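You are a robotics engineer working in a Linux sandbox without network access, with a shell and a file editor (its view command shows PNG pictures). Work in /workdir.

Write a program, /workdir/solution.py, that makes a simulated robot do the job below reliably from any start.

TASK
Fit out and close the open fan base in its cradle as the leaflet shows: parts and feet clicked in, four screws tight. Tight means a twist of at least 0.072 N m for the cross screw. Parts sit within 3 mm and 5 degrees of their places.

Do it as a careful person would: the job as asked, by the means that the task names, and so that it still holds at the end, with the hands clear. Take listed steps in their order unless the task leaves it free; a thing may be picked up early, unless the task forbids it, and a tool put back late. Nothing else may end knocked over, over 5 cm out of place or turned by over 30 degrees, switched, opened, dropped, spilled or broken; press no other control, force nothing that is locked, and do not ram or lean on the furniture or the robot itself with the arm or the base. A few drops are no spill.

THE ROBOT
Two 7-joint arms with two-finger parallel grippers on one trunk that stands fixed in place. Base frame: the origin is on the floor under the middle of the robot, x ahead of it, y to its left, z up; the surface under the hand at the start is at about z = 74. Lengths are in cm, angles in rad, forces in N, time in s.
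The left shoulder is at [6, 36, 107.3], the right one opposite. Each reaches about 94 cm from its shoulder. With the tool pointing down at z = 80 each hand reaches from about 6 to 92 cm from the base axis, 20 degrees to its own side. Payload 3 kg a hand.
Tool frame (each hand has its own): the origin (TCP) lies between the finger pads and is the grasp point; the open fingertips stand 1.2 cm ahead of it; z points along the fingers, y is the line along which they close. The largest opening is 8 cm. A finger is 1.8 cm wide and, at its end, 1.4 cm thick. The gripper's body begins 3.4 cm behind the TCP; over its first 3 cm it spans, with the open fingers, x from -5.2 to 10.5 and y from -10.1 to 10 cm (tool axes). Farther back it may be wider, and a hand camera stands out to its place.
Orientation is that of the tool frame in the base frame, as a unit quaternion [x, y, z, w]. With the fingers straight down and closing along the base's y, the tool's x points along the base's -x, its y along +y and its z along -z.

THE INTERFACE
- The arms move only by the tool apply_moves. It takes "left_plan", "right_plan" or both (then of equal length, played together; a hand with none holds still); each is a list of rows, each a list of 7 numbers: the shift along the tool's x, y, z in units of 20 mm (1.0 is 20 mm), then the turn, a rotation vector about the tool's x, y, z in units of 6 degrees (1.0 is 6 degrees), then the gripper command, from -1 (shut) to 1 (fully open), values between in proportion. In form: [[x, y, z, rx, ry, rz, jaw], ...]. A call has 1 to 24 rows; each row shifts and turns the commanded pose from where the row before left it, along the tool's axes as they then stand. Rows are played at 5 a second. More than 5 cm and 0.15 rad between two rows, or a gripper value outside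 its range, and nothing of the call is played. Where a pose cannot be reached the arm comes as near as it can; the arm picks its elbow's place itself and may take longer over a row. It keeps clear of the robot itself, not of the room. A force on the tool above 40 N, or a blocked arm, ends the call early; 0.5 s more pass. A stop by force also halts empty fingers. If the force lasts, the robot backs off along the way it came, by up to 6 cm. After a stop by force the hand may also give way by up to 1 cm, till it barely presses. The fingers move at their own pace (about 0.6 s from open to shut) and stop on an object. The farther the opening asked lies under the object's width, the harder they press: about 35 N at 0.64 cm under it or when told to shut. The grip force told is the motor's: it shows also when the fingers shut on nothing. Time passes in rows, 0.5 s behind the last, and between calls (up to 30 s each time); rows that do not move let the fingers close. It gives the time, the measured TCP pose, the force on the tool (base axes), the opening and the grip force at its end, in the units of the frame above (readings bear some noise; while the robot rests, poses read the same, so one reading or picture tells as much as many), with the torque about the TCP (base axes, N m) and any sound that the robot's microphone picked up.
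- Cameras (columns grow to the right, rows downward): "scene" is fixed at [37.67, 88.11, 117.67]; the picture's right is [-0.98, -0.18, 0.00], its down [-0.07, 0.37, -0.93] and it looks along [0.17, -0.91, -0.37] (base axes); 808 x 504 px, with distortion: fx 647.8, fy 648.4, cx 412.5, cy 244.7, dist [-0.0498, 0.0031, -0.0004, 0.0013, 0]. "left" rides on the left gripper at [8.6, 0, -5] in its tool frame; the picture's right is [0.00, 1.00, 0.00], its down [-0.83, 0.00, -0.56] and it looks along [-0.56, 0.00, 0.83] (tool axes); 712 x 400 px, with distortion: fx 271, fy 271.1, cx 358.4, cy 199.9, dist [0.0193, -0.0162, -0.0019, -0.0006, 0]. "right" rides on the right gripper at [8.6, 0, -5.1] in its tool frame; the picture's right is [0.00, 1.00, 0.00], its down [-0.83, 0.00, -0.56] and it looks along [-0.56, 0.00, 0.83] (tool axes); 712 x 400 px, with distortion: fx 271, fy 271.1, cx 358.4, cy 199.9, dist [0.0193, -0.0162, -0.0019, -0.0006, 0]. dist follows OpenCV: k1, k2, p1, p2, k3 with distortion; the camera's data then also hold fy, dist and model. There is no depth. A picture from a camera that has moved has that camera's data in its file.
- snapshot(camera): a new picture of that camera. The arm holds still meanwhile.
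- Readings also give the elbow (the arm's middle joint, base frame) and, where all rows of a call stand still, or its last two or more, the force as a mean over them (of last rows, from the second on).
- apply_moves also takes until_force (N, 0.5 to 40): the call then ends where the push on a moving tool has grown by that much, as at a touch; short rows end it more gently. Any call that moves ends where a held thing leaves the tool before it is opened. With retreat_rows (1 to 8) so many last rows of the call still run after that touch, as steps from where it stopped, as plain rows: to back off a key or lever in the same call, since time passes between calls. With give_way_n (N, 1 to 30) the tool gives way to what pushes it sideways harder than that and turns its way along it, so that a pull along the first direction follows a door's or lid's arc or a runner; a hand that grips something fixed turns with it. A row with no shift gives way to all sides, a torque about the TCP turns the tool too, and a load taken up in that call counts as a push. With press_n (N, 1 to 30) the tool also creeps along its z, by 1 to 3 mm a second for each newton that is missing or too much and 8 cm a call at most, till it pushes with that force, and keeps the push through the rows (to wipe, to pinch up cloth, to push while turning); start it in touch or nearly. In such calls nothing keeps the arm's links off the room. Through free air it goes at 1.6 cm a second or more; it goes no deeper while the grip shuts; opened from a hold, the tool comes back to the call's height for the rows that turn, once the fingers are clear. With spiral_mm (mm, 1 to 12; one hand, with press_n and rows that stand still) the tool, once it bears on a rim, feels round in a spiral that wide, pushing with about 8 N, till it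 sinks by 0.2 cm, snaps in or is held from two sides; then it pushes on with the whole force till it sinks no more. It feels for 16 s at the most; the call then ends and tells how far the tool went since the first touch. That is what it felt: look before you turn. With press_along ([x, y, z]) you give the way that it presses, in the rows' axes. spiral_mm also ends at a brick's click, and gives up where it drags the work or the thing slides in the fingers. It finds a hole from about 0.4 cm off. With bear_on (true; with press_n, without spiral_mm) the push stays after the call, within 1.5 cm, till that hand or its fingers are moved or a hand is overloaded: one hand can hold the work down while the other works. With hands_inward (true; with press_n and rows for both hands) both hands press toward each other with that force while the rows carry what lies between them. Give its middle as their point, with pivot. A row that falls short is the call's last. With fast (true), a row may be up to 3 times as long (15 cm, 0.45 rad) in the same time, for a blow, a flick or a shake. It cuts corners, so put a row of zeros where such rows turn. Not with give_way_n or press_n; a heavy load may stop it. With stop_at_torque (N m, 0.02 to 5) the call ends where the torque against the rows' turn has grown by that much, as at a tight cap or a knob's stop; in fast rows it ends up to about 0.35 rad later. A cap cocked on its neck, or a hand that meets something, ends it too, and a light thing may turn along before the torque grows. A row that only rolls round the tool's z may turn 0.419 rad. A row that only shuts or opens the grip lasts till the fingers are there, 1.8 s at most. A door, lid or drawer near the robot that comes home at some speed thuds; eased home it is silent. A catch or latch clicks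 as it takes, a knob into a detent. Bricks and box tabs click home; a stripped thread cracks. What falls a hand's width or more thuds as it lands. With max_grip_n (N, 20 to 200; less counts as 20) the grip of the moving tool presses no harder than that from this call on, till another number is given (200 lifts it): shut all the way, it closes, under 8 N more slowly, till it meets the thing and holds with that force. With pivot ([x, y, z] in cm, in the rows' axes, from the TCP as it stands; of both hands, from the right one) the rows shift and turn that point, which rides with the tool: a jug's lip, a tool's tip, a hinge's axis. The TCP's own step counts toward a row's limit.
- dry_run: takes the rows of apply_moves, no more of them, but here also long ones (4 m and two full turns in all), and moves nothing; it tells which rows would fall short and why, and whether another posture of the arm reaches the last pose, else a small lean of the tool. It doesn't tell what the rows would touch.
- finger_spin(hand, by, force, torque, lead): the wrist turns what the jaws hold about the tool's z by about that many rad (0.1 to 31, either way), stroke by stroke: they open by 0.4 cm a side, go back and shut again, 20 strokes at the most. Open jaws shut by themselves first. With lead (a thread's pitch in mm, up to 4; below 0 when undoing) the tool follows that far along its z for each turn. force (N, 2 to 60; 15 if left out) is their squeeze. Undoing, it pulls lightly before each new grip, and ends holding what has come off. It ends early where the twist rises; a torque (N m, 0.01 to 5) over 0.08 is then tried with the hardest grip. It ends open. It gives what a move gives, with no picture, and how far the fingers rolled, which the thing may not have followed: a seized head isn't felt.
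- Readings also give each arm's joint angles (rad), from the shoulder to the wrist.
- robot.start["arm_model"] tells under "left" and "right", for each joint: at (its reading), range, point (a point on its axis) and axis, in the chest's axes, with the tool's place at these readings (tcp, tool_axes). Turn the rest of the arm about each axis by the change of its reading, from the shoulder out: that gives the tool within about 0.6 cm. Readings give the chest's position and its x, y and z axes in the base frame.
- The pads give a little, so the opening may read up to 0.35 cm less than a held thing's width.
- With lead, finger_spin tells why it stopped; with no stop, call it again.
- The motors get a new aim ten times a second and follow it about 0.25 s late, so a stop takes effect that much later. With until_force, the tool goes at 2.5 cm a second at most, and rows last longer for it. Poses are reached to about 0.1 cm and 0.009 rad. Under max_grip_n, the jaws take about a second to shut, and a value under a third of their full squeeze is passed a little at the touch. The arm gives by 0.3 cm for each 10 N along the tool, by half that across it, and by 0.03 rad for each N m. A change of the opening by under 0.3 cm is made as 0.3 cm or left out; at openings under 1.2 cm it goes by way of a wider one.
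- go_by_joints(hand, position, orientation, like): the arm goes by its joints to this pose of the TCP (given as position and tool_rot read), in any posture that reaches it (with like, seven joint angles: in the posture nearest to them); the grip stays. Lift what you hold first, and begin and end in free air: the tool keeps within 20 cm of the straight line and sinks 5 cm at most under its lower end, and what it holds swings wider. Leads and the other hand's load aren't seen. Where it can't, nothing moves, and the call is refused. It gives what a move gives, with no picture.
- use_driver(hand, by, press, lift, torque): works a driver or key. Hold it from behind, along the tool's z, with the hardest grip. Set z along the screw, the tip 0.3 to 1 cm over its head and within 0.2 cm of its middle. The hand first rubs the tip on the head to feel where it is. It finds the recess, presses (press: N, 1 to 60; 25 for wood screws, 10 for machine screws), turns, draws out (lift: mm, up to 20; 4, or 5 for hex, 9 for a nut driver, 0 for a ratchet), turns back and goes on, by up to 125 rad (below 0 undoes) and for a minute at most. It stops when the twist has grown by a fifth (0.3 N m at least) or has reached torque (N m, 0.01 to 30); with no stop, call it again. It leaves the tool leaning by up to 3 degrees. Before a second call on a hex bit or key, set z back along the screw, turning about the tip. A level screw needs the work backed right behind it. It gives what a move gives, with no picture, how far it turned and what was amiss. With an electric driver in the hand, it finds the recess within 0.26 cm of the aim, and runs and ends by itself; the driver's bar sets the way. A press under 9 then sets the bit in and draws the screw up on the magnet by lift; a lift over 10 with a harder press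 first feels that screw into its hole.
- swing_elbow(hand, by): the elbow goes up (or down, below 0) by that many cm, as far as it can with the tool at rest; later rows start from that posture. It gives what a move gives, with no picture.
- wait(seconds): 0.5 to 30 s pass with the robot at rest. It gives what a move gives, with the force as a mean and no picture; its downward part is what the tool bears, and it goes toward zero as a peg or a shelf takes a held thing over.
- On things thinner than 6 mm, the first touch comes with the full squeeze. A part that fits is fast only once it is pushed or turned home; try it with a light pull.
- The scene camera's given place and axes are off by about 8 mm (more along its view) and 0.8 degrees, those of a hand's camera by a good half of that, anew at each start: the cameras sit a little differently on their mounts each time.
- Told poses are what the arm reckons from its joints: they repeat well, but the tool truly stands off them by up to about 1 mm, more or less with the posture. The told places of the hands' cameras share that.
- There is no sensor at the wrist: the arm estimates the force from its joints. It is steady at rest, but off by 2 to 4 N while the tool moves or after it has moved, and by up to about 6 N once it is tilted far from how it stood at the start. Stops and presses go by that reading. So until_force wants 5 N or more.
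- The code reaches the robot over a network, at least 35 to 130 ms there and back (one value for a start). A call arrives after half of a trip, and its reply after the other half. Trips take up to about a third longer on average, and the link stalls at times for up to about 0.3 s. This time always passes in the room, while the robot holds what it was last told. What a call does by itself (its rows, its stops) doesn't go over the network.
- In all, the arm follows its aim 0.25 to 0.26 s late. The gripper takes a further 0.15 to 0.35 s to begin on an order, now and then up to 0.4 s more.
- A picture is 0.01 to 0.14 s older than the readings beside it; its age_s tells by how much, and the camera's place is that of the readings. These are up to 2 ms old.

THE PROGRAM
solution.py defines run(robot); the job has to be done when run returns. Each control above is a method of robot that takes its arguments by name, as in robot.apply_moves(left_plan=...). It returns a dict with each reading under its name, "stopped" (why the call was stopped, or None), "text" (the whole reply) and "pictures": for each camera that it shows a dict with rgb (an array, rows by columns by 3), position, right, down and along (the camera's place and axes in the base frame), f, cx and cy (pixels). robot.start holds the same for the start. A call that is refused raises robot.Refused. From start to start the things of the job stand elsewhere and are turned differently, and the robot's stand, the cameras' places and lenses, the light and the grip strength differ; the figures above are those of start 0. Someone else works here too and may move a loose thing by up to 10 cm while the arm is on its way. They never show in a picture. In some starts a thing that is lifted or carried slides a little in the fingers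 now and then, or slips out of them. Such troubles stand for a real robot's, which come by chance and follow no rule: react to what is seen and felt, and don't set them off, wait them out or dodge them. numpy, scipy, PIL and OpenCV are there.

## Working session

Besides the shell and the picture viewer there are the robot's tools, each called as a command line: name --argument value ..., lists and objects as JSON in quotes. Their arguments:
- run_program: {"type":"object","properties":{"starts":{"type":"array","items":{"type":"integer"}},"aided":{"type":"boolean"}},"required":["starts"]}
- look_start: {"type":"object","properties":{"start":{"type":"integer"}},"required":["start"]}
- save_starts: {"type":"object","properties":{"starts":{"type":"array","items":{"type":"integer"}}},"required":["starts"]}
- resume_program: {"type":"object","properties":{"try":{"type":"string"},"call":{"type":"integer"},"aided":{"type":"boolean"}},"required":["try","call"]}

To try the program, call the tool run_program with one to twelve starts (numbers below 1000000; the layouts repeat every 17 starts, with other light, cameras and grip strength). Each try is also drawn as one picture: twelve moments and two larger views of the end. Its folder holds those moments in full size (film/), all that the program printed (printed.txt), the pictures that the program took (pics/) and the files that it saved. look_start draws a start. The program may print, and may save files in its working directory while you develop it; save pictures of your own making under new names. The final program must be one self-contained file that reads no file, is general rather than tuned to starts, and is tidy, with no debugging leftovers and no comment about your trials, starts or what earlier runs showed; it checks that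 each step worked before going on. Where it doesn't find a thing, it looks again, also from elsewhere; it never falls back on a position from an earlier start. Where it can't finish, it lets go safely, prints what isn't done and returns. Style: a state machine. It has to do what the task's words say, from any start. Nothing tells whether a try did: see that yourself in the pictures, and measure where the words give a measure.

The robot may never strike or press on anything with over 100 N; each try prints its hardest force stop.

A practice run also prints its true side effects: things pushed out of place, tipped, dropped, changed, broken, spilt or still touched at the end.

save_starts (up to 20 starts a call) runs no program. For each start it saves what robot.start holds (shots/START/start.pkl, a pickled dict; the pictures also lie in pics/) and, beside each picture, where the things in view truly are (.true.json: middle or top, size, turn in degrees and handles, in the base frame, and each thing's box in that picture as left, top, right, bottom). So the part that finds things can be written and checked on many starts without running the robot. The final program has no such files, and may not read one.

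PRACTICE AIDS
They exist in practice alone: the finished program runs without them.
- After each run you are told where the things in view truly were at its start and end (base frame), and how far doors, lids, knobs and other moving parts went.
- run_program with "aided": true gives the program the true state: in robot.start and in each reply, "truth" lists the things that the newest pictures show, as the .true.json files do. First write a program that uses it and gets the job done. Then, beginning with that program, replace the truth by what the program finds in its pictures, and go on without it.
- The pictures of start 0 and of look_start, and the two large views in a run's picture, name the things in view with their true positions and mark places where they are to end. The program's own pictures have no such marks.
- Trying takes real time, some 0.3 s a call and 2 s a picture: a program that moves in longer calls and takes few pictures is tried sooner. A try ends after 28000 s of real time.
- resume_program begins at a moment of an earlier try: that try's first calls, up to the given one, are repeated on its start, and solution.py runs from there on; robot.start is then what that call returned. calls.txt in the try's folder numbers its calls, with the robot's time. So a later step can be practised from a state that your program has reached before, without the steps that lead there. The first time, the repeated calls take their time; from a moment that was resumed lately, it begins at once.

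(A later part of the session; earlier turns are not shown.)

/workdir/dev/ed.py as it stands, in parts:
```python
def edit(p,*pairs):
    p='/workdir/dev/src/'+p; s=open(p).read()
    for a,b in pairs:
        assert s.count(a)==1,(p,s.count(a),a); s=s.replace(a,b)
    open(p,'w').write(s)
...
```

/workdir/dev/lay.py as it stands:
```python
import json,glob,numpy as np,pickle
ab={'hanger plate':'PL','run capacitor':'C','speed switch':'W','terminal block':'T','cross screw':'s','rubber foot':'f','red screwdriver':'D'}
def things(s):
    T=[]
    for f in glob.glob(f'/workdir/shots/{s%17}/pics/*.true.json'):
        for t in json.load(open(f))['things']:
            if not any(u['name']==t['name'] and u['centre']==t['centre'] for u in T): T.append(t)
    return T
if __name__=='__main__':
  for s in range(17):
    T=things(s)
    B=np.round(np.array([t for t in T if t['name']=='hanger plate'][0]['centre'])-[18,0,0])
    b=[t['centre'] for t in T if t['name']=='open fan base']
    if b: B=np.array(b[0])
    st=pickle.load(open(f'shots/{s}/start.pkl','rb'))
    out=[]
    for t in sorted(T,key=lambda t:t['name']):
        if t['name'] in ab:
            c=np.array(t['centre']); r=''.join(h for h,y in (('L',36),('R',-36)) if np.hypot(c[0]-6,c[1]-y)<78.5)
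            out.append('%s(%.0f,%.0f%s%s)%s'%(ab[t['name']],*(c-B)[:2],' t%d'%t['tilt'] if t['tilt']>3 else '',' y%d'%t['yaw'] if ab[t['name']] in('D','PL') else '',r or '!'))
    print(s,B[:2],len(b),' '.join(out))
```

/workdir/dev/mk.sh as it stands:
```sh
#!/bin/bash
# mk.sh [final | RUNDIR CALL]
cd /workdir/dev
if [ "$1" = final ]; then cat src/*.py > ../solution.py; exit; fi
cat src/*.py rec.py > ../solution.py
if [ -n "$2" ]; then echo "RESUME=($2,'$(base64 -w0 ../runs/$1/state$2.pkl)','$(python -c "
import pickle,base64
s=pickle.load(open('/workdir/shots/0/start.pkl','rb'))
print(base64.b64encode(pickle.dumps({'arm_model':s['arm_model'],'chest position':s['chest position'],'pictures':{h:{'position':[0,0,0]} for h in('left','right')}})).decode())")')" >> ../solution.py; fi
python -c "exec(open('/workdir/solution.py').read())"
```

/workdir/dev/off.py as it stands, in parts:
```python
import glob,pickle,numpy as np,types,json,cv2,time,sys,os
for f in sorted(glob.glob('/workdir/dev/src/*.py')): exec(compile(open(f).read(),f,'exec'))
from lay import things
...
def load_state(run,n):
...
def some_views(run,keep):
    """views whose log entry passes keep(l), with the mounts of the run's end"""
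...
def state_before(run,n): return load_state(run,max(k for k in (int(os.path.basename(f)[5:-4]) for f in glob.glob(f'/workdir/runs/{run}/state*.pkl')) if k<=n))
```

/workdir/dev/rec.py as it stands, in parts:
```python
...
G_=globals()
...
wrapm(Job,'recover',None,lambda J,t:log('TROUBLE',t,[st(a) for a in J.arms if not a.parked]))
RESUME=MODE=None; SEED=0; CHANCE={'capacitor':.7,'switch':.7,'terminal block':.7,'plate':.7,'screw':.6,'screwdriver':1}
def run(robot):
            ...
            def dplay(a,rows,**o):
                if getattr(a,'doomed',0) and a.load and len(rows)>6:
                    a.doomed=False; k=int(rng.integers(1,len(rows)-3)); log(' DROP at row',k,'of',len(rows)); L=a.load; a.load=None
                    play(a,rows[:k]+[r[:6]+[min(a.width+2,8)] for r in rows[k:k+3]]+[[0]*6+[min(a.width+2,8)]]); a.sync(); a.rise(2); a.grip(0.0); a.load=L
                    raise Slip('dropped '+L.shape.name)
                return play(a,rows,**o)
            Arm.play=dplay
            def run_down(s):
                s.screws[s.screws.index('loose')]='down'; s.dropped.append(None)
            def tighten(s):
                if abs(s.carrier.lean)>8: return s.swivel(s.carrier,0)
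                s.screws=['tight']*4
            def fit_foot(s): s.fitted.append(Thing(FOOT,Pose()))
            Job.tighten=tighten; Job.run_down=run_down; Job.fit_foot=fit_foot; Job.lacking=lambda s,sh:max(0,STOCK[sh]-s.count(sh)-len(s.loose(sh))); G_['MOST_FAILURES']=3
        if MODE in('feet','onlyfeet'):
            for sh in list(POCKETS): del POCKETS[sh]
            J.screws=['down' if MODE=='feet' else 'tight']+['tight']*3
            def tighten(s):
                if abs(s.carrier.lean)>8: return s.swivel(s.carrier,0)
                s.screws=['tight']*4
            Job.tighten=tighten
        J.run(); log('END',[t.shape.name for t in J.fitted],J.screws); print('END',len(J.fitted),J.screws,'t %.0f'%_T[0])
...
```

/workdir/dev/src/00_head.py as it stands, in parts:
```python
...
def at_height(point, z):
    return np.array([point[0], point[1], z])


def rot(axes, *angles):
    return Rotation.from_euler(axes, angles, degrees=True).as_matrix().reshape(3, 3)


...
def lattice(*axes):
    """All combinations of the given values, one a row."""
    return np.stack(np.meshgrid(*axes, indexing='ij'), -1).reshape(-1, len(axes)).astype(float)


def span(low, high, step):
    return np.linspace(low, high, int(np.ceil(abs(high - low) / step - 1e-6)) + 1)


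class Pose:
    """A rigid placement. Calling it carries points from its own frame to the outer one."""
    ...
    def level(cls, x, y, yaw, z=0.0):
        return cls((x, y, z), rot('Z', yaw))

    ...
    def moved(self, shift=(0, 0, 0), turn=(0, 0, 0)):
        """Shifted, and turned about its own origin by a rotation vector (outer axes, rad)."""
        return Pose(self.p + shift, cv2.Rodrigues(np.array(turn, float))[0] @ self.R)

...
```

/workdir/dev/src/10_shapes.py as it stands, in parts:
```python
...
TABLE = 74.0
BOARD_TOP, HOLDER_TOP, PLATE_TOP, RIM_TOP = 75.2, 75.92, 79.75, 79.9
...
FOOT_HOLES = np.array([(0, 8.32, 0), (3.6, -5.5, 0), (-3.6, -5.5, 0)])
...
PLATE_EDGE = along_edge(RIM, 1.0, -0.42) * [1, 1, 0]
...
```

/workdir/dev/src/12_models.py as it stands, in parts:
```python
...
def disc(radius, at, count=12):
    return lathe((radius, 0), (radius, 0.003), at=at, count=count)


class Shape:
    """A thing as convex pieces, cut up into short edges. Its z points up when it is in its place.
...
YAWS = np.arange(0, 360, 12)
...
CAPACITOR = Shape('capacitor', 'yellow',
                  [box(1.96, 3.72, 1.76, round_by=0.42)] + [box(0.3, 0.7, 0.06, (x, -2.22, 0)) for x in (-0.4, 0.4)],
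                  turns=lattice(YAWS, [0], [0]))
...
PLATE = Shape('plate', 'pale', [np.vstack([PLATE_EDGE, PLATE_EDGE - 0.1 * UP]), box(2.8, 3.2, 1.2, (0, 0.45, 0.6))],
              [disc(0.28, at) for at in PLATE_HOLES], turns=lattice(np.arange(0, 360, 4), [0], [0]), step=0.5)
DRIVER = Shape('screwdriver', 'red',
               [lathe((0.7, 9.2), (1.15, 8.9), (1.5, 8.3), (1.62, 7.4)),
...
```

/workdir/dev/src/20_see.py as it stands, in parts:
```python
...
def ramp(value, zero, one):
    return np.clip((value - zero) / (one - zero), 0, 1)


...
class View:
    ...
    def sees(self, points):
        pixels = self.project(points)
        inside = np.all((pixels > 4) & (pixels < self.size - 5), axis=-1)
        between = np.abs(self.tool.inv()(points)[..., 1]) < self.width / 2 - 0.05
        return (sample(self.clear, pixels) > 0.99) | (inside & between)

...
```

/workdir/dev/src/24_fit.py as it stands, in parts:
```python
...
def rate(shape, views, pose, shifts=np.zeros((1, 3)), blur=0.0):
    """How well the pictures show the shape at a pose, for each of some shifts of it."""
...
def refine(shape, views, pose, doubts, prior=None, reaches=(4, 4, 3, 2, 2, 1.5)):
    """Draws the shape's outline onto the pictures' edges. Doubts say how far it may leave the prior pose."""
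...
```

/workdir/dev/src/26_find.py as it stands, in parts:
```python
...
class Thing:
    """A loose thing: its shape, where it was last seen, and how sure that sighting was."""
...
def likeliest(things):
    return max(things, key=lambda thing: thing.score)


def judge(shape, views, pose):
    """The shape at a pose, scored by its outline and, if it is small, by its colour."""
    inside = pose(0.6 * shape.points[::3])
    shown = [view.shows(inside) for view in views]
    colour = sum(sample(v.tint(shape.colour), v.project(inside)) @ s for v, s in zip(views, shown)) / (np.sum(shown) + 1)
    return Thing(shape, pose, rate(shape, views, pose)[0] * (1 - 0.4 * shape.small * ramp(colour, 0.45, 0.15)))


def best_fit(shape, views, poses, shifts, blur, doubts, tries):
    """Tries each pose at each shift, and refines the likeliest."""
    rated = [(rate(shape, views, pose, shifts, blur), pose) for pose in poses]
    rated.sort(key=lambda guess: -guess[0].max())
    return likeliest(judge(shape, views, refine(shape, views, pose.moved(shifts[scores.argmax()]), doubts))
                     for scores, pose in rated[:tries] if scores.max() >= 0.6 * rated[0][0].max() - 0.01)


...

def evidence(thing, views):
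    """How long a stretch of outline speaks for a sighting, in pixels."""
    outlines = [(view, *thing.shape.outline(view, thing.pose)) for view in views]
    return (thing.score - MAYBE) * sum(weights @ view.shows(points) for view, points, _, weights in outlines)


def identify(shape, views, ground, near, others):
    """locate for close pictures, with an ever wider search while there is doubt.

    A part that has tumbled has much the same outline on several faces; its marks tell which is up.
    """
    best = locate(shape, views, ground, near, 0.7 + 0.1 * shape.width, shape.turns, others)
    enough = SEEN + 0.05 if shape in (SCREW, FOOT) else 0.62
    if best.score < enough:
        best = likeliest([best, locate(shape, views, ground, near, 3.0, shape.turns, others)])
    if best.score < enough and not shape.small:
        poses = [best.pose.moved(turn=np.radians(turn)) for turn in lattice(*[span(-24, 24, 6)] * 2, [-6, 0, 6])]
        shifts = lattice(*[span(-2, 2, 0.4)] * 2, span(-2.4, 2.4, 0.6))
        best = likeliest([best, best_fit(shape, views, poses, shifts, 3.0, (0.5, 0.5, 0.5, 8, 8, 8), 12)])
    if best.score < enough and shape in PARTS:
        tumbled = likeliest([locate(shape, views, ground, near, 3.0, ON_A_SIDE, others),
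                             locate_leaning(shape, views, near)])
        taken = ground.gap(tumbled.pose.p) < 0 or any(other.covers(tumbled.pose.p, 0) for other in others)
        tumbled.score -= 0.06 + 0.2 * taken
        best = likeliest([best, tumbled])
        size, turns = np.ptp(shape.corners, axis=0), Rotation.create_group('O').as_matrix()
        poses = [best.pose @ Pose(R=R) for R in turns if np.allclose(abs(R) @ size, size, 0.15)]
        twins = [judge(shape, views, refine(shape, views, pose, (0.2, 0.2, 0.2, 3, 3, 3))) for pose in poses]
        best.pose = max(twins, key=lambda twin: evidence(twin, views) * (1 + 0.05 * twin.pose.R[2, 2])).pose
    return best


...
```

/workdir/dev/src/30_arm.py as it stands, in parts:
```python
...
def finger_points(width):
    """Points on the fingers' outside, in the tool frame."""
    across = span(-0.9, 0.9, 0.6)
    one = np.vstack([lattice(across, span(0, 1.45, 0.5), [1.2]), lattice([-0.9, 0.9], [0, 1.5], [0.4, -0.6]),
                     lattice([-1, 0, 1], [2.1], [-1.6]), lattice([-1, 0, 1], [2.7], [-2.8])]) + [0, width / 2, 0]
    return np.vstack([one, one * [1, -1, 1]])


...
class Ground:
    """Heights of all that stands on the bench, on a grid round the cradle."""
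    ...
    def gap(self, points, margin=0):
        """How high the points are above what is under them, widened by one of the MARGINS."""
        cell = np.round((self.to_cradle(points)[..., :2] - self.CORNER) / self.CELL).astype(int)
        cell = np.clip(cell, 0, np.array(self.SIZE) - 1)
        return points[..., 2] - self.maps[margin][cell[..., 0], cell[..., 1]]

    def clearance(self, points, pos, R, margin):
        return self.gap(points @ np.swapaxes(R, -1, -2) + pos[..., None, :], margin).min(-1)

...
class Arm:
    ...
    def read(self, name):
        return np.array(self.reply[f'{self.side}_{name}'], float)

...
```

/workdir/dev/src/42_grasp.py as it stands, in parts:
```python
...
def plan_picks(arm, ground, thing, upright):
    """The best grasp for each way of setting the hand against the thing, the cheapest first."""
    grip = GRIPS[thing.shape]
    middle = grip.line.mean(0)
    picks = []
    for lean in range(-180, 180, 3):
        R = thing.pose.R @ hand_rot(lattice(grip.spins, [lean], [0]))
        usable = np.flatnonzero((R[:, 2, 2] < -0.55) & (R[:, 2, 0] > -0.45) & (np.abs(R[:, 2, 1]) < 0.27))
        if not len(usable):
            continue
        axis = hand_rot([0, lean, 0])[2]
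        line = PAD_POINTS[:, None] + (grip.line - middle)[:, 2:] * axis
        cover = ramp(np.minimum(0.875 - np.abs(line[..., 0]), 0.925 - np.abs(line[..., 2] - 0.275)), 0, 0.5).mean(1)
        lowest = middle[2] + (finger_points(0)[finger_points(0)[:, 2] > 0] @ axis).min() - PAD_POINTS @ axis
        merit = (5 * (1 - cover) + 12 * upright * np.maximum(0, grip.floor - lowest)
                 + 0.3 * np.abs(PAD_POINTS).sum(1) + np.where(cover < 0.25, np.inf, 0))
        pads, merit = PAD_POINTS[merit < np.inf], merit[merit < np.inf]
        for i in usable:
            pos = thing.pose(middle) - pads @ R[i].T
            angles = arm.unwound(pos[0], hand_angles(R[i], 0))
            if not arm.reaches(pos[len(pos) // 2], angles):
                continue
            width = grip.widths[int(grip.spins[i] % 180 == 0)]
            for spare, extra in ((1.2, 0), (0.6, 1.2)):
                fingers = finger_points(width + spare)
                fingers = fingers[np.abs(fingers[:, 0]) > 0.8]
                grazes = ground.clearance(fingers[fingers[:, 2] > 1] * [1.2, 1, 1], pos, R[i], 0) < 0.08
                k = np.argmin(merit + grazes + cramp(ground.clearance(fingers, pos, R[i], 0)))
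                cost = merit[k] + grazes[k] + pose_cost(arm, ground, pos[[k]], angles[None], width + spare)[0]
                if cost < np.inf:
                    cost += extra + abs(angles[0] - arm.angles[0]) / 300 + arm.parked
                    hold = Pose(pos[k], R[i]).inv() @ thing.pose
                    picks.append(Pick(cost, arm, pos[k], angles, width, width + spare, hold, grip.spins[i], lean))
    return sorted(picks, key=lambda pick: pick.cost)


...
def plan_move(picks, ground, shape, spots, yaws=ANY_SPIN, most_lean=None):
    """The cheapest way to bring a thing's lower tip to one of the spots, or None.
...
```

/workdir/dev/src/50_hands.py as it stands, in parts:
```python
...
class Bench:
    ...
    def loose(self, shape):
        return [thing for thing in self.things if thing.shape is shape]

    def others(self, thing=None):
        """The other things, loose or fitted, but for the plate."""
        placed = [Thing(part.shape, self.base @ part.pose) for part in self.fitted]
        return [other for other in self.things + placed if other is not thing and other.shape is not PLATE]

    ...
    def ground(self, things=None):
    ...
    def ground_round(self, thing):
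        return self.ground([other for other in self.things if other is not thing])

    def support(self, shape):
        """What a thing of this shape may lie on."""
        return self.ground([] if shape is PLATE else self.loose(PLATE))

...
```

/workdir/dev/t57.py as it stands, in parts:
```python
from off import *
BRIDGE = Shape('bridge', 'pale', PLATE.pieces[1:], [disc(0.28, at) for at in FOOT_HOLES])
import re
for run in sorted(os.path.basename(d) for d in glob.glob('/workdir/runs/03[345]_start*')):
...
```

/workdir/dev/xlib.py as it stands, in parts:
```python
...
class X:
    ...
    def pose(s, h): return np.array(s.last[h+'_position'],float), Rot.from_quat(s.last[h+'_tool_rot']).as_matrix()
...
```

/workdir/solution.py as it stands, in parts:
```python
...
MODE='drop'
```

```bash
cd /workdir/dev; cat > /tmp/e.py <<'E'
import sys; sys.path.insert(0,'/workdir/dev'); from ed import *
edit('12_models.py',("DRIVER = Shape('screwdriver'","BRIDGE = Shape('bridge', 'pale', PLATE.pieces[1:], [disc(0.28, at) for at in FOOT_HOLES])\nDRIVER = Shape('screwdriver'"))
edit('26_find.py',
('''    """The shape at a pose, scored by its outline and, if it is small, by its colour."""
''','''    """The shape at a pose, scored by its outline and, if it is small, by its colour.

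    The rim of the open base has the plate's outline, but no bridge in it.
    """
'''),
('''    return Thing(shape, pose, rate(shape, views, pose)[0] * (1 - 0.4 * shape.small * ramp(colour, 0.45, 0.15)))
''','''    doubt = 0.4 * shape.small * ramp(colour, 0.45, 0.15)
    if shape is PLATE and pose.p[2] > BOARD_TOP:
        doubt = 0.6 * ramp(rate(BRIDGE, views, pose)[0], 0.35, 0.15)
    return Thing(shape, pose, rate(shape, views, pose)[0] * (1 - doubt))
'''),
('''def evidence(thing, views):''','''def locate_askew(views, ground, near):
    """The plate however it may have come to rest round a point, also across the rim or against the cradle."""
    underside = np.vstack([PLATE_EDGE[::2] * share for share in (1, 0.8, 0.6, 0.3)]) + PLATE.tip
    tilts = Rotation.from_rotvec(lattice(*[span(-45, 45, 7.5)] * 2, [0]), degrees=True).as_matrix()
    poses = []
    for turns in (tilts @ rot('Z', yaw) for yaw in YAWS):
        for spot in at_height(near, 0) + lattice(*[span(-12, 12, 1.5)] * 2, [0]):
            heights = -ground.clearance(underside, spot, turns, 0)
            poses.append(Pose(at_height(spot, heights.min()), turns[heights.argmin()]))
    return best_fit(PLATE, views, poses, lattice(*[span(-0.6, 0.6, 0.4)] * 2, [0]), 5.0, (0.5, 0.5, 0.5, 8, 8, 8), 24)


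def evidence(thing, views):'''),
('''    if best.score < enough and not shape.small:
''','''    if best.score < enough and shape is PLATE:
        best = likeliest([best, locate_askew(views, ground, near)])
    if best.score < enough and not shape.small:
'''),
('''        best = likeliest([best, best_fit(shape, views, poses, shifts, 3.0, (0.5, 0.5, 0.5, 8, 8, 8), 12)])
''','''        tilted = best_fit(shape, views, poses, shifts, 3.0, (0.5, 0.5, 0.5, 8, 8, 8), 12)
        best = best if ground.gap(tilted.pose.p) < -1.5 else likeliest([best, tilted])
'''))
edit('50_hands.py',("        return self.ground([] if shape is PLATE else self.loose(PLATE))","        return Ground(self.cradle, closed=True) if shape is PLATE else self.ground(self.loose(PLATE))"))
edit('42_grasp.py',
('''            for spare, extra in ((1.2, 0), (0.6, 1.2)):
                fingers = finger_points(width + spare)
''','''            outer = 2 * np.abs(thing.shape.corners @ thing.pose.R.T @ R[i, :, 1]).max() * thing.shape.small
            for spare, extra in ((1.2, 0), (0.6, 1.2)):
                opening = max(width, outer - 0.3) + spare
                fingers = finger_points(opening)
'''),
("pos[[k]], angles[None], width + spare)[0]","pos[[k]], angles[None], opening)[0]"),
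("angles, width, width + spare, hold,","angles, width, opening, hold,"))
E
python /tmp/e.py; cat > t58.py <<'E'
from off import *
run='035_start10'
for ns,near in (((326,328,330),(60.8,3.7,75.8)),((353,355,357),(60.9,4,75)),((360,362,364),(60.9,4,75))):
    V=some_views(run,lambda l:l['n'] in ns); J=state_before(run,ns[0]); views=list(V.values())
    J.things=[t for t in J.things if t.shape is not PLATE]
    for v in views: v.ground=J.ground()
    t=time.time(); x=identify(PLATE,views,J.support(PLATE),np.array(near),J.others())
    print(ns,'%.0f s'%(time.time()-t),round(x.score,2),x.pose.p,round(x.pose.yaw),round(x.pose.tilt),x.pose.R[2],flush=True)
    J.things.append(x); home=J.plate_home
    picks=J.picks(x); m=plan_move(picks,J.ground_round(x),PLATE,home([PLATE.tip]),[home.yaw],most_lean=33)
    print(len(picks),m and (m.cost,m.pick.arm.side,m.pick.pos,m.pick.angles,m.pos,m.angles))
J=load_state('035_start13',95); c=J.loose(CAPACITOR)[0]
for p in sorted(J.picks(c,False),key=lambda p:p.cost)[:6]: print(round(p.cost,1),p.arm.side,p.pos,p.angles,p.opening,p.spin,p.lean)
E
(ulimit -v 3000000; timeout 550 python t58.py)
```

```text
(326, 328, 330) 39 s 0.82 [64.38  0.65 79.96] 1 0 [ 0. -0.  1.]
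178 (np.float64(3.7342663231450595), 'right', array([64.6 ,  1.11, 81.52]), array([180.81, -12.25,   0.09]), array([77.42,  1.5 , 75.63]), array([182.02, -12.  ,   0.  ]))
(353, 355, 357) 50 s 0.29 [59.12  0.67 79.51] 2 8 [-0.13 -0.01  0.99]
196 (np.float64(3.5479298812750493), 'left', array([59.47,  1.15, 81.  ]), array([-178.1 ,   -1.34,    0.68]), array([77.37,  1.49, 75.6 ]), array([-177.98,   -9.  ,    0.  ]))
(360, 362, 364) 52 s 0.42 [69.1   2.85 78.03] -133 25 [ 0.29 -0.32  0.9 ]
0 None
3.1 left [62.27  3.31 77.25] [-179.43   -1.87   -0.63] 6.039999999999998 0 -81
3.4 left [62.24  3.31 77.25] [-179.43   -4.87   -0.63] 6.039999999999998 0 -84
3.5 left [62.41  3.31 77.23] [-179.43    1.13   -0.63] 6.039999999999998 0 -78
3.7 left [62.2   3.31 77.26] [-179.43   -7.87   -0.63] 6.039999999999997 0 -87
3.7 left [62.27  3.31 77.25] [0.57 1.87 0.63] 6.039999999999997 180 81
3.8 left [62.45  3.31 77.27] [-179.43    4.13   -0.63] 6.039999999999998 0 -75
```

```bash
cd /workdir/dev; grep -n "locate_askew\|BRIDGE\|outer" src/*.py | cut -c1-160; cat > t59.py <<'E'
from off import *
run='035_start10'
TRUE=None
for ns,near in (((366,368,370),(66,2,75)),((353,355,357),(60.9,4,75)),((360,362,364),(60.9,4,75))):
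    V=some_views(run,lambda l:l['n'] in ns); J=state_before(run,ns[0]); views=list(V.values()); near=np.array(near)
    J.things=[t for t in J.things if t.shape is not PLATE]
    for v in views: v.ground=J.ground()
    ground=J.support(PLATE)
    underside = np.vstack([PLATE_EDGE[::2] * share for share in (1, 0.8, 0.6, 0.3)]) + PLATE.tip
    tilts = Rotation.from_rotvec(lattice(*[span(-45, 45, 7.5)] * 2, [0]), degrees=True).as_matrix()
    poses = []
    for turns in (tilts @ rot('Z', yaw) for yaw in YAWS):
        for spot in at_height(near, 0) + lattice(*[span(-12, 12, 1.5)] * 2, [0]):
            heights = -ground.clearance(underside, spot, turns, 0)
            poses.append(Pose(at_height(spot, heights.min()), turns[heights.argmin()]))
    sh=lattice(*[span(-0.6, 0.6, 0.4)] * 2, [0])
    sc=np.array([rate(PLATE,views,p,sh,5.0) for p in poses])
    o=np.argsort(-sc.max(1))[:40]
    print(ns)
    for reaches in ((4,4,3,2,2,1.5),(16,16,12,12,8,8,6,4,4,3,2,2,1.5)):
        t=time.time(); R=[judge(PLATE,views,refine(PLATE,views,poses[i].moved(sh[sc[i].argmax()]),(1,1,1,8,8,8),reaches=reaches)) for i in o]
        b=likeliest(R)
        print(' ',reaches[0],'%.0f s'%(time.time()-t),[k for k,r in enumerate(R) if r.score>.6],round(b.score,2),b.pose.p,round(b.pose.yaw),round(b.pose.tilt),b.pose.R[2],flush=True)
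E
(ulimit -v 3000000; timeout 550 python t59.py)
```

```text
src/00_head.py:65:    """A rigid placement. Calling it carries points from its own frame to the outer one."""
src/00_head.py:85:        """Shifted, and turned about its own origin by a rotation vector (outer axes, rad)."""
src/12_models.py:91:BRIDGE = Shape('bridge', 'pale', PLATE.pieces[1:], [disc(0.28, at) for at in FOOT_HOLES])
src/26_find.py:36:        doubt = 0.6 * ramp(rate(BRIDGE, views, pose)[0], 0.35, 0.15)
src/26_find.py:70:def locate_askew(views, ground, near):
src/26_find.py:98:        best = likeliest([best, locate_askew(views, ground, near)])
src/42_grasp.py:67:            outer = 2 * np.abs(thing.shape.corners @ thing.pose.R.T @ R[i, :, 1]).max() * thing.shape.small
src/42_grasp.py:69:                opening = max(width, outer - 0.3) + spare
(366, 368, 370)
  4 1 s [2, 4, 17] 0.76 [69.66  2.32 77.9 ] 44 25 [-0.32  0.27  0.91]
  16 3 s [2, 4, 6, 8, 14, 16, 17, 18, 25, 26, 33, 35] 0.76 [69.65  2.31 77.91] 44 25 [-0.32  0.27  0.91]
(353, 355, 357)
  4 1 s [] 0.19 [59.09  0.98 80.04] 1 2 [-0.03 -0.01  1.  ]
  16 3 s [7, 13, 16, 23, 24, 37] 0.81 [50.56 -2.8  74.36] 168 68 [-0.92 -0.1   0.37]
(360, 362, 364)
  4 2 s [] 0.34 [69.25  2.78 77.97] -142 23 [ 0.33 -0.22  0.92]
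  16 3 s [39] 0.77 [69.59  2.25 77.92] 44 25 [-0.32  0.27  0.91]
```

```bash
cd /workdir/dev; cat > /tmp/e.py <<'E'
import sys; sys.path.insert(0,'/workdir/dev'); from ed import *
edit('26_find.py',
('''    return best_fit(PLATE, views, poses, lattice(*[span(-0.6, 0.6, 0.4)] * 2, [0]), 5.0, (0.5, 0.5, 0.5, 8, 8, 8), 24)
''','''    shifts = lattice(*[span(-0.6, 0.6, 0.4)] * 2, [0])
    poses = sorted(poses, key=lambda pose: rate(PLATE, views, pose, shifts, 5.0).max())[-60:]
    poses = [refine(PLATE, views, pose @ Pose.level(0, 0, yaw), (1, 1, 1, 8, 8, 8), reaches=np.geomspace(16, 1.5, 13))
             for pose in poses for yaw in (0, 180)]
    return max((judge(PLATE, views, pose) for pose in poses), key=lambda thing: evidence(thing, views))
'''))
s=open('/workdir/dev/src/26_find.py').read()
a=s.index('def evidence(thing, views):'); b=s.index('def identify(')
ev=s[a:b]; s=s[:a]+s[b:]
s=s.replace('def best_fit(',ev+'def best_fit(',1)
open('/workdir/dev/src/26_find.py','w').write(s)
E
python /tmp/e.py; (ulimit -v 3000000; timeout 550 python t58.py | head -6)
```

```text
(326, 328, 330) 48 s 0.82 [64.38  0.65 79.96] 1 0 [ 0. -0.  1.]
178 (np.float64(3.7336302487892707), 'right', array([64.6 ,  1.11, 81.52]), array([180.82, -12.25,   0.09]), array([77.42,  1.5 , 75.63]), array([182.02, -12.  ,   0.  ]))
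(353, 355, 357) 57 s 0.6 [49.47 -1.92 75.1 ] 25 55 [ 0.81 -0.11  0.57]
37 None
(360, 362, 364) 52 s 0.77 [69.59  2.24 77.92] 44 25 [-0.32  0.27  0.91]
0 None
```

```bash
cd /workdir/dev; cat > /tmp/e.py <<'E'
import sys; sys.path.insert(0,'/workdir/dev'); from ed import *
edit('26_find.py',
('''    shifts = lattice(*[span(-0.6, 0.6, 0.4)] * 2, [0])
    poses = sorted(poses, key=lambda pose: rate(PLATE, views, pose, shifts, 5.0).max())[-60:]
    poses = [refine(PLATE, views, pose @ Pose.level(0, 0, yaw), (1, 1, 1, 8, 8, 8), reaches=np.geomspace(16, 1.5, 13))
             for pose in poses for yaw in (0, 180)]
''','''    shifts = lattice(*[span(-0.6, 0.6, 0.4)] * 2, [0])

    def merit(pose):
        return rate(PLATE, views, pose, shifts, 5.0).max() * np.mean([view.sees(pose(PLATE_EDGE)) for view in views])
    poses = [refine(PLATE, views, pose @ Pose.level(0, 0, yaw), (1, 1, 1, 8, 8, 8), reaches=np.geomspace(16, 1.5, 13))
             for pose in sorted(poses, key=merit)[-60:] for yaw in (0, 180)]
'''),
('''    if shape is PLATE and pose.p[2] > BOARD_TOP:
        doubt = 0.6 * ramp(rate(BRIDGE, views, pose)[0], 0.35, 0.15)
''','''    heights = pose(shape.corners)[:, 2]
    if shape is PLATE and heights.max() > HOLDER_TOP:
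        doubt = max(0.6 * ramp(rate(BRIDGE, views, pose)[0], 0.35, 0.15), heights.min() < TABLE - 0.6)
'''))
edit('42_grasp.py',("< 0.27))","< 0.45))"))
E
python /tmp/e.py; (ulimit -v 3000000; timeout 550 python t58.py | head -6)
```

```text
(326, 328, 330) 58 s 0.82 [64.38  0.65 79.96] 1 0 [ 0. -0.  1.]
178 (np.float64(3.7336302487892707), 'right', array([64.6 ,  1.11, 81.52]), array([180.82, -12.25,   0.09]), array([77.42,  1.5 , 75.63]), array([182.02, -12.  ,   0.  ]))
(353, 355, 357) 56 s 0.19 [53.64 -8.64 79.3 ] -168 27 [-0.43 -0.13  0.89]
147 (np.float64(6.8268127193172425), 'left', array([52.89, -9.51, 80.71]), array([15.97, 10.57,  7.43]), array([77.44,  1.5 , 75.81]), array([-177.98,  -15.  ,    0.  ]))
(360, 362, 364) 49 s 0.77 [69.59  2.24 77.92] 44 25 [-0.32  0.27  0.91]
72 (np.float64(7.003235813468727), 'left', array([70.08,  2.67, 79.49]), array([-141.51,    1.28,  -15.81]), array([77.32,  1.49, 75.69]), array([-177.98,  -18.  ,    0.  ]))
```

```bash
cd /workdir/dev; python - <<'E'
s=open('rec.py').read()
s=s.replace("k=int(rng.integers(1,len(rows)-3))","k=int(rng.integers(max(1,len(rows)-8) if LATE else 1,len(rows)-3))")
s=s.replace("RESUME=MODE=None;","RESUME=MODE=LATE=None;")
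s=s.replace("; G_['MOST_FAILURES']=3","\n            if LATE: J.screws=['tight']*4")
open('rec.py','w').write(s)
E
./mk.sh; echo "MODE='drop'; LATE=True; SEED=1; CHANCE={'capacitor':.5,'switch':.5,'terminal block':.5,'plate':1,'screw':0,'screwdriver':0}" >> ../solution.py; python lint.py | tail -3
```

```text
2055 lines; long: []
```

run_program --starts '[5,7,9,13,16,2]' --aided true

```text
start 5: the program ran to its end; ended at 956 s after 547 calls; force stops 0; side effects: none; picture: runs/036_start5/film.png
truly, at the start (base frame, cm): hanger plate middle [76.8, -8.3, 74.6], turned -92.0 degrees; run capacitor middle [62.1, 16.6, 74.9], turned 33.0 degrees; speed switch middle [78.0, 16.7, 75.0], turned -148.0 degrees; terminal block middle [58.8, 9.2, 74.9], turned 33.0 degrees; cross screw middle [44.7, -25.1, 74.8], turned -79.0 degrees; cross screw middle [79.7, -8.5, 74.9], turned -109.0 degrees; cross screw middle [48.2, -14.7, 74.8], turned -127.0 degrees; cross screw middle [70.4, -24.0, 74.8], turned -48.0 degrees; rubber foot middle [44.5, -6.6, 75.0], turned 71.0 degrees; rubber foot middle [47.7, -28.9, 75.0], turned -126.0 degrees; rubber foot middle [76.8, -16.6, 75.1], turned 58.0 degrees; solder tube middle [61.0, 32.4, 87.2], turned -90.0 degrees; open fan base middle [59.0, -9.0, 77.5], turned -90.0 degrees; fuse tube middle [61.0, 39.2, 86.2], turned -90.0 degrees; felt ring middle [52.5, -51.5, 74.7], turned -90.0 degrees; red screwdriver middle [66.7, -42.4, 75.5], turned -23.0 degrees
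truly, at the end (base frame, cm): hanger plate middle [59.2, -9.1, 80.3], turned -90.0 degrees; run capacitor middle [59.2, -3.8, 77.9], turned -90.0 degrees; speed switch middle [59.1, -9.4, 78.1], turned -90.0 degrees; terminal block middle [59.1, -15.0, 78.0], turned 90.0 degrees; cross screw middle [44.7, -25.1, 74.8], turned -79.0 degrees; cross screw middle [65.6, -28.3, 76.0], turned -110.0 degrees; cross screw middle [48.2, -14.7, 74.8], turned -127.0 degrees; cross screw middle [70.4, -24.0, 74.8], turned -48.0 degrees; rubber foot middle [44.5, -6.6, 75.0], turned 71.0 degrees; rubber foot middle [47.7, -28.9, 75.0], turned -126.0 degrees; rubber foot middle [41.2, 6.1, 75.0], turned 58.0 degrees; checked towel middle [41.1, 59.5, 83.6], its own corners [[27.1, 41.6, 83.6], [55.0, 41.8, 83.6], [54.4, 77.2, 83.6], [27.4, 77.3, 83.6]], 99% lying open; oil bottle middle [61.0, 52.8, 89.0], turned -90.0 degrees; round capacitor middle [61.0, 46.0, 86.9], turned -90.0 degrees; copper wire reel middle [61.0, 59.1, 86.0], turned -90.0 degrees; fuse tube middle [61.0, 39.2, 86.2], turned -90.0 degrees
fit_part: dropped switch
fit_part: dropped terminal block
fit_plate: dropped plate
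fit_plate: the plate did not sink into the rim
Done: parts, plate and feet are in and the screws are tight.
END 7 ['tight', 'tight', 'tight', 'tight'] t 955

start 7: the program ran to its end; ended at 801 s after 516 calls; force stops 0; side effects: none; picture: runs/036_start7/film.png
truly, at the start (base frame, cm): hanger plate middle [77.2, 1.0, 74.6], turned -88.0 degrees; run capacitor middle [75.5, 26.7, 74.9], turned 119.0 degrees; speed switch middle [43.4, 2.4, 75.0], turned -6.0 degrees; terminal block middle [63.8, 24.7, 74.9], turned 146.0 degrees; cross screw middle [43.0, 10.3, 74.8], turned -16.0 degrees; cross screw middle [71.5, 1.4, 74.9], turned -121.0 degrees; cross screw middle [65.8, -14.6, 74.8], turned -70.0 degrees; cross screw middle [73.8, 4.6, 74.9], turned -105.0 degrees; rubber foot middle [43.4, -11.2, 75.0], turned -78.0 degrees; rubber foot middle [77.3, -19.5, 75.0], turned -82.0 degrees; rubber foot middle [72.7, -6.9, 75.1], turned -107.0 degrees; solder tube middle [61.0, 42.4, 87.2], turned -90.0 degrees; felt ring middle [52.5, -41.5, 74.7], turned -90.0 degrees; sleeve bush middle [58.5, -41.5, 74.7], turned -90.0 degrees; shaft spacer middle [64.5, -41.5, 74.6], turned -90.0 degrees; red screwdriver middle [71.7, -29.1, 75.5], turned 1.0 degrees
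truly, at the end (base frame, cm): hanger plate middle [77.2, 1.0, 74.6], turned -88.0 degrees; run capacitor middle [40.0, 17.0, 75.0], turned -99.0 degrees; speed switch middle [43.4, 2.4, 75.0], turned -6.0 degrees; terminal block middle [63.8, 24.7, 74.9], turned 146.0 degrees; cross screw middle [43.0, 10.3, 74.8], turned -16.0 degrees; cross screw middle [71.5, 1.4, 74.9], turned -121.0 degrees; cross screw middle [65.8, -14.6, 74.8], turned -70.0 degrees; cross screw middle [73.8, 4.6, 74.9], turned -105.0 degrees; rubber foot middle [43.4, -11.2, 75.0], turned -78.0 degrees; rubber foot middle [77.3, -19.5, 75.0], turned -82.0 degrees; rubber foot middle [72.7, -6.9, 75.1], turned -107.0 degrees; checked towel middle [41.1, 69.5, 83.6], its own corners [[27.0, 51.7, 83.6], [55.0, 51.8, 83.6], [54.3, 87.2, 83.6], [27.4, 87.4, 83.6]], 99% lying open; fuse tube middle [61.0, 49.2, 86.2], turned -90.0 degrees; solder tube middle [61.0, 42.4, 87.2], turned -90.0 degrees; round capacitor middle [61.0, 56.0, 86.9], turned -90.0 degrees; oil bottle middle [61.0, 62.8, 89.0], turned -90.0 degrees
fit_part: dropped capacitor
fit_part: the capacitor did not click in
fit_part: the capacitor did not click in
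fit_part: the capacitor did not click in
fit_part: the capacitor did not click in
fit_part: the capacitor did not click in
fit_part: the capacitor did not click in
Not done: the capacitor is not in; the switch is not in; the terminal block is not in; the plate is not in; a foot is not in; a foot is not in; a foot is not in
END 0 ['tight', 'tight', 'tight', 'tight'] t 800

start 9: the program ran to its end; ended at 856 s after 483 calls; force stops 0; side effects: none; picture: runs/036_start9/film.png
truly, at the start (base frame, cm): hanger plate middle [81.5, -4.7, 74.6], turned -87.0 degrees; run capacitor middle [45.4, -10.5, 74.9], turned -88.0 degrees; speed switch middle [47.3, 19.4, 75.0], turned 18.0 degrees; terminal block middle [65.6, 15.0, 74.9], turned -118.0 degrees; cross screw middle [80.1, -14.9, 74.9], turned -49.0 degrees; cross screw middle [53.6, 5.0, 74.8], turned -170.0 degrees; cross screw middle [75.4, -8.5, 74.8], turned 88.0 degrees; cross screw middle [82.2, 5.5, 74.9], turned -13.0 degrees; rubber foot middle [66.8, -18.9, 75.0], turned 3.0 degrees; rubber foot middle [53.9, -22.9, 75.0], turned 73.0 degrees; rubber foot middle [78.5, -8.6, 75.1], turned 76.0 degrees; solder tube middle [66.0, 37.4, 87.2], turned -90.0 degrees; red screwdriver middle [67.8, -37.1, 75.5], turned 0.0 degrees; felt ring middle [57.5, -46.5, 74.7], turned -90.0 degrees; sleeve bush middle [63.5, -46.5, 74.7], turned -90.0 degrees; fuse tube middle [66.0, 44.2, 86.2], turned -90.0 degrees
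truly, at the end (base frame, cm): hanger plate middle [64.2, -4.1, 80.3], turned -90.0 degrees; terminal block middle [64.1, -10.0, 78.0], turned -91.0 degrees; cross screw middle [66.6, -23.2, 76.0], turned -50.0 degrees; cross screw middle [53.6, 5.0, 74.8], turned -170.0 degrees; cross screw middle [62.6, -23.3, 76.0], turned 93.0 degrees; cross screw middle [58.6, -23.3, 76.0], turned -14.0 degrees; rubber foot middle [66.8, -18.9, 75.0], turned 3.0 degrees; rubber foot middle [53.9, -22.9, 75.0], turned 73.0 degrees; rubber foot middle [43.1, 8.0, 75.0], turned 74.0 degrees; checked towel middle [46.1, 64.5, 83.6], its own corners [[32.0, 46.7, 83.6], [60.0, 46.8, 83.6], [59.3, 82.2, 83.6], [32.4, 82.4, 83.6]], 99% lying open; round capacitor middle [66.0, 51.0, 86.9], turned -90.0 degrees; oil bottle middle [66.0, 57.8, 89.0], turned -90.0 degrees; fuse tube middle [66.0, 44.2, 86.2], turned -90.0 degrees; solder tube middle [66.0, 37.4, 87.2], turned -90.0 degrees; copper wire reel middle [66.0, 64.1, 86.0], turned -90.0 degrees; felt ring middle [57.5, -46.5, 74.7], turned -90.0 degrees
fit_part: dropped switch
fit_part: dropped terminal block
fit_plate: dropped plate
Done: parts, plate and feet are in and the screws are tight.
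END 7 ['tight', 'tight', 'tight', 'tight'] t 855

start 13: the program ran to its end; ended at 879 s after 523 calls; force stops 0; side effects: none; picture: runs/036_start13/film.png
truly, at the start (base frame, cm): hanger plate middle [76.5, -0.6, 74.6], turned -87.0 degrees; run capacitor middle [78.5, 15.7, 74.9], turned -125.0 degrees; speed switch middle [52.4, 28.3, 75.0], turned 121.0 degrees; terminal block middle [43.8, -0.1, 74.9], turned 52.0 degrees; cross screw middle [46.8, -5.3, 74.8], turned -133.0 degrees; cross screw middle [78.5, -10.1, 74.9], turned 169.0 degrees; cross screw middle [81.1, -7.8, 74.9], turned 144.0 degrees; cross screw middle [48.2, -1.5, 74.8], turned -147.0 degrees; rubber foot middle [77.9, -5.0, 75.1], turned 142.0 degrees; rubber foot middle [50.3, -14.9, 75.0], turned 31.0 degrees; rubber foot middle [46.1, -16.2, 75.0], turned -151.0 degrees; solder tube middle [61.0, 42.4, 87.2], turned -90.0 degrees; fuse tube middle [61.0, 49.2, 86.2], turned -90.0 degrees; round capacitor middle [61.0, 56.0, 86.9], turned -90.0 degrees; open fan base middle [59.0, 1.0, 77.5], turned -90.0 degrees; red screwdriver middle [72.3, -24.8, 75.5], turned 27.0 degrees
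truly, at the end (base frame, cm): hanger plate middle [59.0, 1.2, 80.3], turned -90.0 degrees; cross screw middle [46.8, -5.3, 74.8], turned -133.0 degrees; cross screw middle [65.5, -18.2, 76.0], turned 176.0 degrees; cross screw middle [61.5, -18.3, 76.0], turned -142.0 degrees; cross screw middle [46.4, -3.1, 74.3], turned 105.0 degrees; rubber foot middle [41.0, 7.0, 75.0], turned 144.0 degrees; rubber foot middle [50.3, -14.9, 75.0], turned 31.0 degrees; rubber foot middle [46.1, -16.2, 75.0], turned -151.0 degrees; checked towel middle [41.1, 69.5, 83.6], its own corners [[27.0, 51.7, 83.6], [55.0, 51.8, 83.6], [54.3, 87.2, 83.6], [27.4, 87.4, 83.6]], 99% lying open; fuse tube middle [61.0, 49.2, 86.2], turned -90.0 degrees; solder tube middle [61.0, 42.4, 87.2], turned -90.0 degrees; round capacitor middle [61.0, 56.0, 86.9], turned -90.0 degrees; oil bottle middle [61.0, 62.8, 89.0], turned -90.0 degrees; studded end shield middle [55.0, -52.0, 78.1], turned -84.0 degrees; copper wire reel middle [61.0, 69.1, 86.0], turned -90.0 degrees; felt ring middle [52.5, -41.5, 74.7], turned -90.0 degrees
fit_part: dropped capacitor
fit_part: the capacitor did not click in
fit_part: dropped switch
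fit_plate: dropped plate
Done: parts, plate and feet are in and the screws are tight.
END 7 ['tight', 'tight', 'tight', 'tight'] t 878

start 16: the program ran to its end; ended at 480 s after 275 calls; force stops 0; side effects: none; picture: runs/036_start16/film.png
truly, at the start (base frame, cm): hanger plate middle [76.7, 3.3, 74.6], turned -91.0 degrees; run capacitor middle [51.9, 24.8, 74.9], turned 10.0 degrees; speed switch middle [67.5, 22.6, 75.0], turned 48.0 degrees; terminal block middle [43.5, 15.7, 74.9], turned 96.0 degrees; cross screw middle [71.8, 6.0, 74.9], turned -174.0 degrees; cross screw middle [48.2, -6.8, 74.8], turned 4.0 degrees; cross screw middle [64.3, -14.4, 74.8], turned -86.0 degrees; cross screw middle [53.1, -13.4, 74.8], turned 157.0 degrees; rubber foot middle [44.8, -22.3, 75.0], turned 135.0 degrees; rubber foot middle [74.5, -0.2, 75.1], turned -134.0 degrees; rubber foot middle [47.9, 6.7, 75.0], turned -154.0 degrees; open fan base middle [59.0, 1.0, 77.5], turned -90.0 degrees; solder tube middle [61.0, 42.4, 87.2], turned -90.0 degrees; red screwdriver middle [65.1, -31.1, 75.5], turned -22.0 degrees; felt ring middle [52.5, -41.5, 74.7], turned -90.0 degrees; sleeve bush middle [58.5, -41.5, 74.7], turned -90.0 degrees
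truly, at the end (base frame, cm): hanger plate middle [59.1, 1.2, 80.3], turned -90.0 degrees; cross screw middle [61.6, -18.2, 76.0], turned -176.0 degrees; cross screw middle [48.2, -6.8, 74.8], turned 4.0 degrees; cross screw middle [64.3, -14.4, 74.8], turned -86.0 degrees; cross screw middle [53.1, -13.4, 74.8], turned 157.0 degrees; rubber foot middle [44.8, -22.3, 75.0], turned 135.0 degrees; rubber foot middle [41.0, 4.0, 75.0], turned -126.0 degrees; rubber foot middle [47.9, 6.7, 75.0], turned -154.0 degrees; solder tube middle [61.0, 42.4, 87.2], turned -90.0 degrees; studded end shield middle [55.0, -52.0, 78.1], turned -84.0 degrees; felt ring middle [52.5, -41.5, 74.7], turned -90.0 degrees; sleeve bush middle [58.5, -41.5, 74.7], turned -90.0 degrees; shaft spacer middle [64.5, -41.5, 74.6], turned -90.0 degrees; wound stator middle [67.5, -52.0, 75.9], turned -95.0 degrees
fit_plate: dropped plate
Done: parts, plate and feet are in and the screws are tight.
END 7 ['tight', 'tight', 'tight', 'tight'] t 479

start 2: the program ran to its end; ended at 1344 s after 898 calls; force stops 0; side effects: none; picture: runs/036_start2/film.png
truly, at the start (base frame, cm): hanger plate middle [81.3, -12.5, 74.6], turned -92.0 degrees; run capacitor middle [64.3, 16.6, 74.9], turned -148.0 degrees; speed switch middle [73.8, 12.9, 75.0], turned 49.0 degrees; terminal block middle [60.6, 10.4, 74.9], turned 172.0 degrees; cross screw middle [76.4, -32.9, 74.8], turned -115.0 degrees; cross screw middle [72.3, 2.4, 76.0], turned -77.0 degrees; cross screw middle [50.5, -33.6, 74.8], turned -147.0 degrees; cross screw middle [83.0, -17.4, 74.9], turned 166.0 degrees; rubber foot middle [51.1, -28.9, 75.0], turned -49.0 degrees; rubber foot middle [51.6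, -4.5, 75.0], turned -175.0 degrees; rubber foot middle [83.7, -28.3, 75.0], turned -76.0 degrees; open fan base middle [64.0, -9.0, 77.5], turned -90.0 degrees; felt ring middle [57.5, -51.5, 74.7], turned -90.0 degrees; solder tube middle [66.0, 32.4, 87.2], turned -90.0 degrees; sleeve bush middle [63.5, -51.5, 74.7], turned -90.0 degrees; studded end shield middle [60.0, -62.0, 78.1], turned -84.0 degrees
truly, at the end (base frame, cm): hanger plate middle [81.3, -12.6, 74.6], turned -92.0 degrees; run capacitor middle [64.2, -3.7, 77.9], turned -90.0 degrees; speed switch middle [64.1, -9.4, 78.1], turned -90.0 degrees; terminal block middle [64.1, -15.0, 78.0], turned 90.0 degrees; cross screw middle [76.4, -32.9, 74.8], turned -115.0 degrees; cross screw middle [72.3, 2.4, 76.0], turned -77.0 degrees; cross screw middle [50.5, -33.6, 74.8], turned -147.0 degrees; cross screw middle [66.5, -28.2, 76.0], turned 164.0 degrees; rubber foot middle [51.1, -28.9, 75.0], turned -49.0 degrees; rubber foot middle [51.6, -4.5, 75.0], turned -175.0 degrees; rubber foot middle [83.7, -28.3, 75.0], turned -76.0 degrees; checked towel middle [46.1, 59.5, 83.6], its own corners [[32.0, 41.7, 83.6], [60.0, 41.8, 83.6], [59.3, 77.2, 83.6], [32.4, 77.4, 83.6]], 99% lying open; oil bottle middle [66.0, 52.8, 89.0], turned -90.0 degrees; round capacitor middle [66.0, 46.0, 86.9], turned -90.0 degrees; copper wire reel middle [66.0, 59.1, 86.0], turned -90.0 degrees; fuse tube middle [66.0, 39.2, 86.2], turned -90.0 degrees
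fit_part: dropped capacitor
fit_part: dropped switch
fit_plate: dropped plate
fit_plate: the plate did not sink into the rim
fit_plate: the plate slipped from the fingers
fit_plate: the plate did not sink into the rim
fit_plate: the plate did not sink into the rim
fit_plate: the plate did not sink into the rim
Not done: the plate is not in; a foot is not in; a foot is not in; a foot is not in
END 3 ['tight', 'tight', 'tight', 'tight'] t 1342
```

```bash
cd /workdir; grep -n "took capacitor\|inspect capacitor\|offer" runs/036_start7/log.txt | cut -c1-150 | head -40; grep -n "took capacitor\|inspect capacitor" runs/036_start13/log.txt runs/035_start6/log.txt| cut -c1-170
```

```text
18:49 t90  inspect capacitor True [75.7  26.35 74.84] r[-150.8    0.     0. ] tilt 0
25:68 t124  took capacitor 1.90 [-0.83  0.    1.29] z[30.  0.]
31:92 t160  inspect capacitor True [61.71  5.74 76.46] r[141.1  89.  -29.1] tilt 89
34:98 t179  inspect capacitor True [61.71  5.72 76.47] r[148.3 -88.6  22.5] tilt 89
40:106 t205  took capacitor 4.06 [-1.36  0.25  1.34] z[118.6  18.9]
44:117 t227  inspect capacitor True [40.26 18.7  74.96] r[-4.  0.  0.] tilt 0
51:132 t252  took capacitor 1.72 [-0.02  0.    1.32] z[0. 0.]
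57:139 t261  offer [59.    6.64 77.8 ] sunk 0.64
67:154 t281  offer [59.02  6.56 77.8 ] sunk 0.68
77:169 t299  offer [59.05  6.37 77.8 ] sunk 0.25
87:188 t330  inspect capacitor True [40.3  18.49 75.  ] r[-5.5  0.   0. ] tilt 0
93:201 t351  took capacitor 1.69 [-0.02  0.    1.3 ] z[0. 0.]
99:208 t360  offer [59.01  6.4  77.8 ] sunk 0.56
109:223 t380  offer [59.1   6.38 77.8 ] sunk 0.67
119:238 t399  offer [59.04  6.38 77.8 ] sunk 0.68
129:257 t429  inspect capacitor True [40.28 18.45 74.97] r[-7.  -6.3 -2.3] tilt 7
135:270 t452  took capacitor 1.74 [ 0.07 -0.    1.21] z[-0.  0.]
141:275 t458  offer [58.96  6.39 77.8 ] sunk 0.55
151:290 t477  offer [58.94  6.38 77.8 ] sunk 0.31
161:305 t497  offer [59.02  6.39 77.8 ] sunk 0.67
171:324 t528  inspect capacitor True [40.03 18.08 74.89] r[-4.8  0.   0. ] tilt 0
177:337 t550  took capacitor 1.69 [-0.03  0.    1.32] z[0. 0.]
183:344 t558  offer [59.03  6.4  77.8 ] sunk 0.24
193:359 t577  offer [59.08  6.38 77.8 ] sunk 0.57
203:374 t597  offer [59.16  6.39 77.8 ] sunk 0.80
213:393 t627  inspect capacitor True [40.   17.97 74.96] r[-6.2 -5.6 -2.1] tilt 6
219:406 t649  took capacitor 1.74 [ 0.04 -0.    1.26] z[-0. -0.]
225:413 t657  offer [59.16  6.41 77.8 ] sunk -0.00
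232:425 t670  offer [59.19  6.42 77.8 ] sunk 0.49
242:440 t689  offer [59.13  6.39 77.8 ] sunk 0.30
252:459 t719  inspect capacitor True [39.99 17.42 74.99] r[-8.6 -7.4 -1.8] tilt 8
258:472 t741  took capacitor 1.76 [-0.08 -0.    1.33] z[-0. -0.]
264:479 t749  offer [59.14  6.4  77.8 ] sunk 0.17
271:491 t762  offer [59.13  6.36 77.8 ] sunk 0.17
278:501 t774  offer [59.16  6.39 77.8 ] sunk 0.53
runs/036_start13/log.txt:18:49 t89  inspect capacitor True [78.72 15.91 74.92] r[-35.7   0.    0. ] tilt 0
runs/036_start13/log.txt:24:60 t108  took capacitor 1.92 [0.01 0.   1.31] z[0. 0.]
runs/036_start13/log.txt:30:83 t136  inspect capacitor True [72.42 11.99 74.87] r[-47.4   0.    0. ] tilt 0
runs/036_start13/log.txt:33:89 t142  inspect capacitor True [72.41 12.03 74.89] r[-47.5   0.    0. ] tilt 0
runs/036_start13/log.txt:39:102 t163  took capacitor 1.92 [0.03 0.   1.37] z[0. 0.]
runs/036_start13/log.txt:75:158 t239  inspect capacitor True [72.49 12.11 74.89] r[-47.4   0.    0. ] tilt 0
runs/036_start13/log.txt:81:169 t257  took capacitor 1.92 [-0.06  0.    1.26] z[0. 0.]
runs/035_start6/log.txt:21:58 t101  inspect capacitor True [50.4   8.89 74.89] r[61.8  0.   0. ] tilt 0
runs/035_start6/log.txt:28:73 t128  took capacitor 1.90 [-0.33  0.    1.34] z[3. 0.]
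runs/035_start6/log.txt:64:129 t202  inspect capacitor True [50.52  8.97 74.87] r[61.6  0.   0. ] tilt 0
runs/035_start6/log.txt:70:142 t222  took capacitor 1.90 [-0.35  0.    1.25] z[3. 0.]
runs/035_start6/log.txt:76:165 t250  inspect capacitor True [52.88  7.34 74.87] r[159.3   0.    0. ] tilt 0
runs/035_start6/log.txt:79:171 t255  inspect capacitor True [52.89  7.33 74.87] r[159.3   0.    0. ] tilt 0
runs/035_start6/log.txt:85:184 t278  took capacitor 1.90 [-0.67  0.    1.44] z[24.  0.]
```

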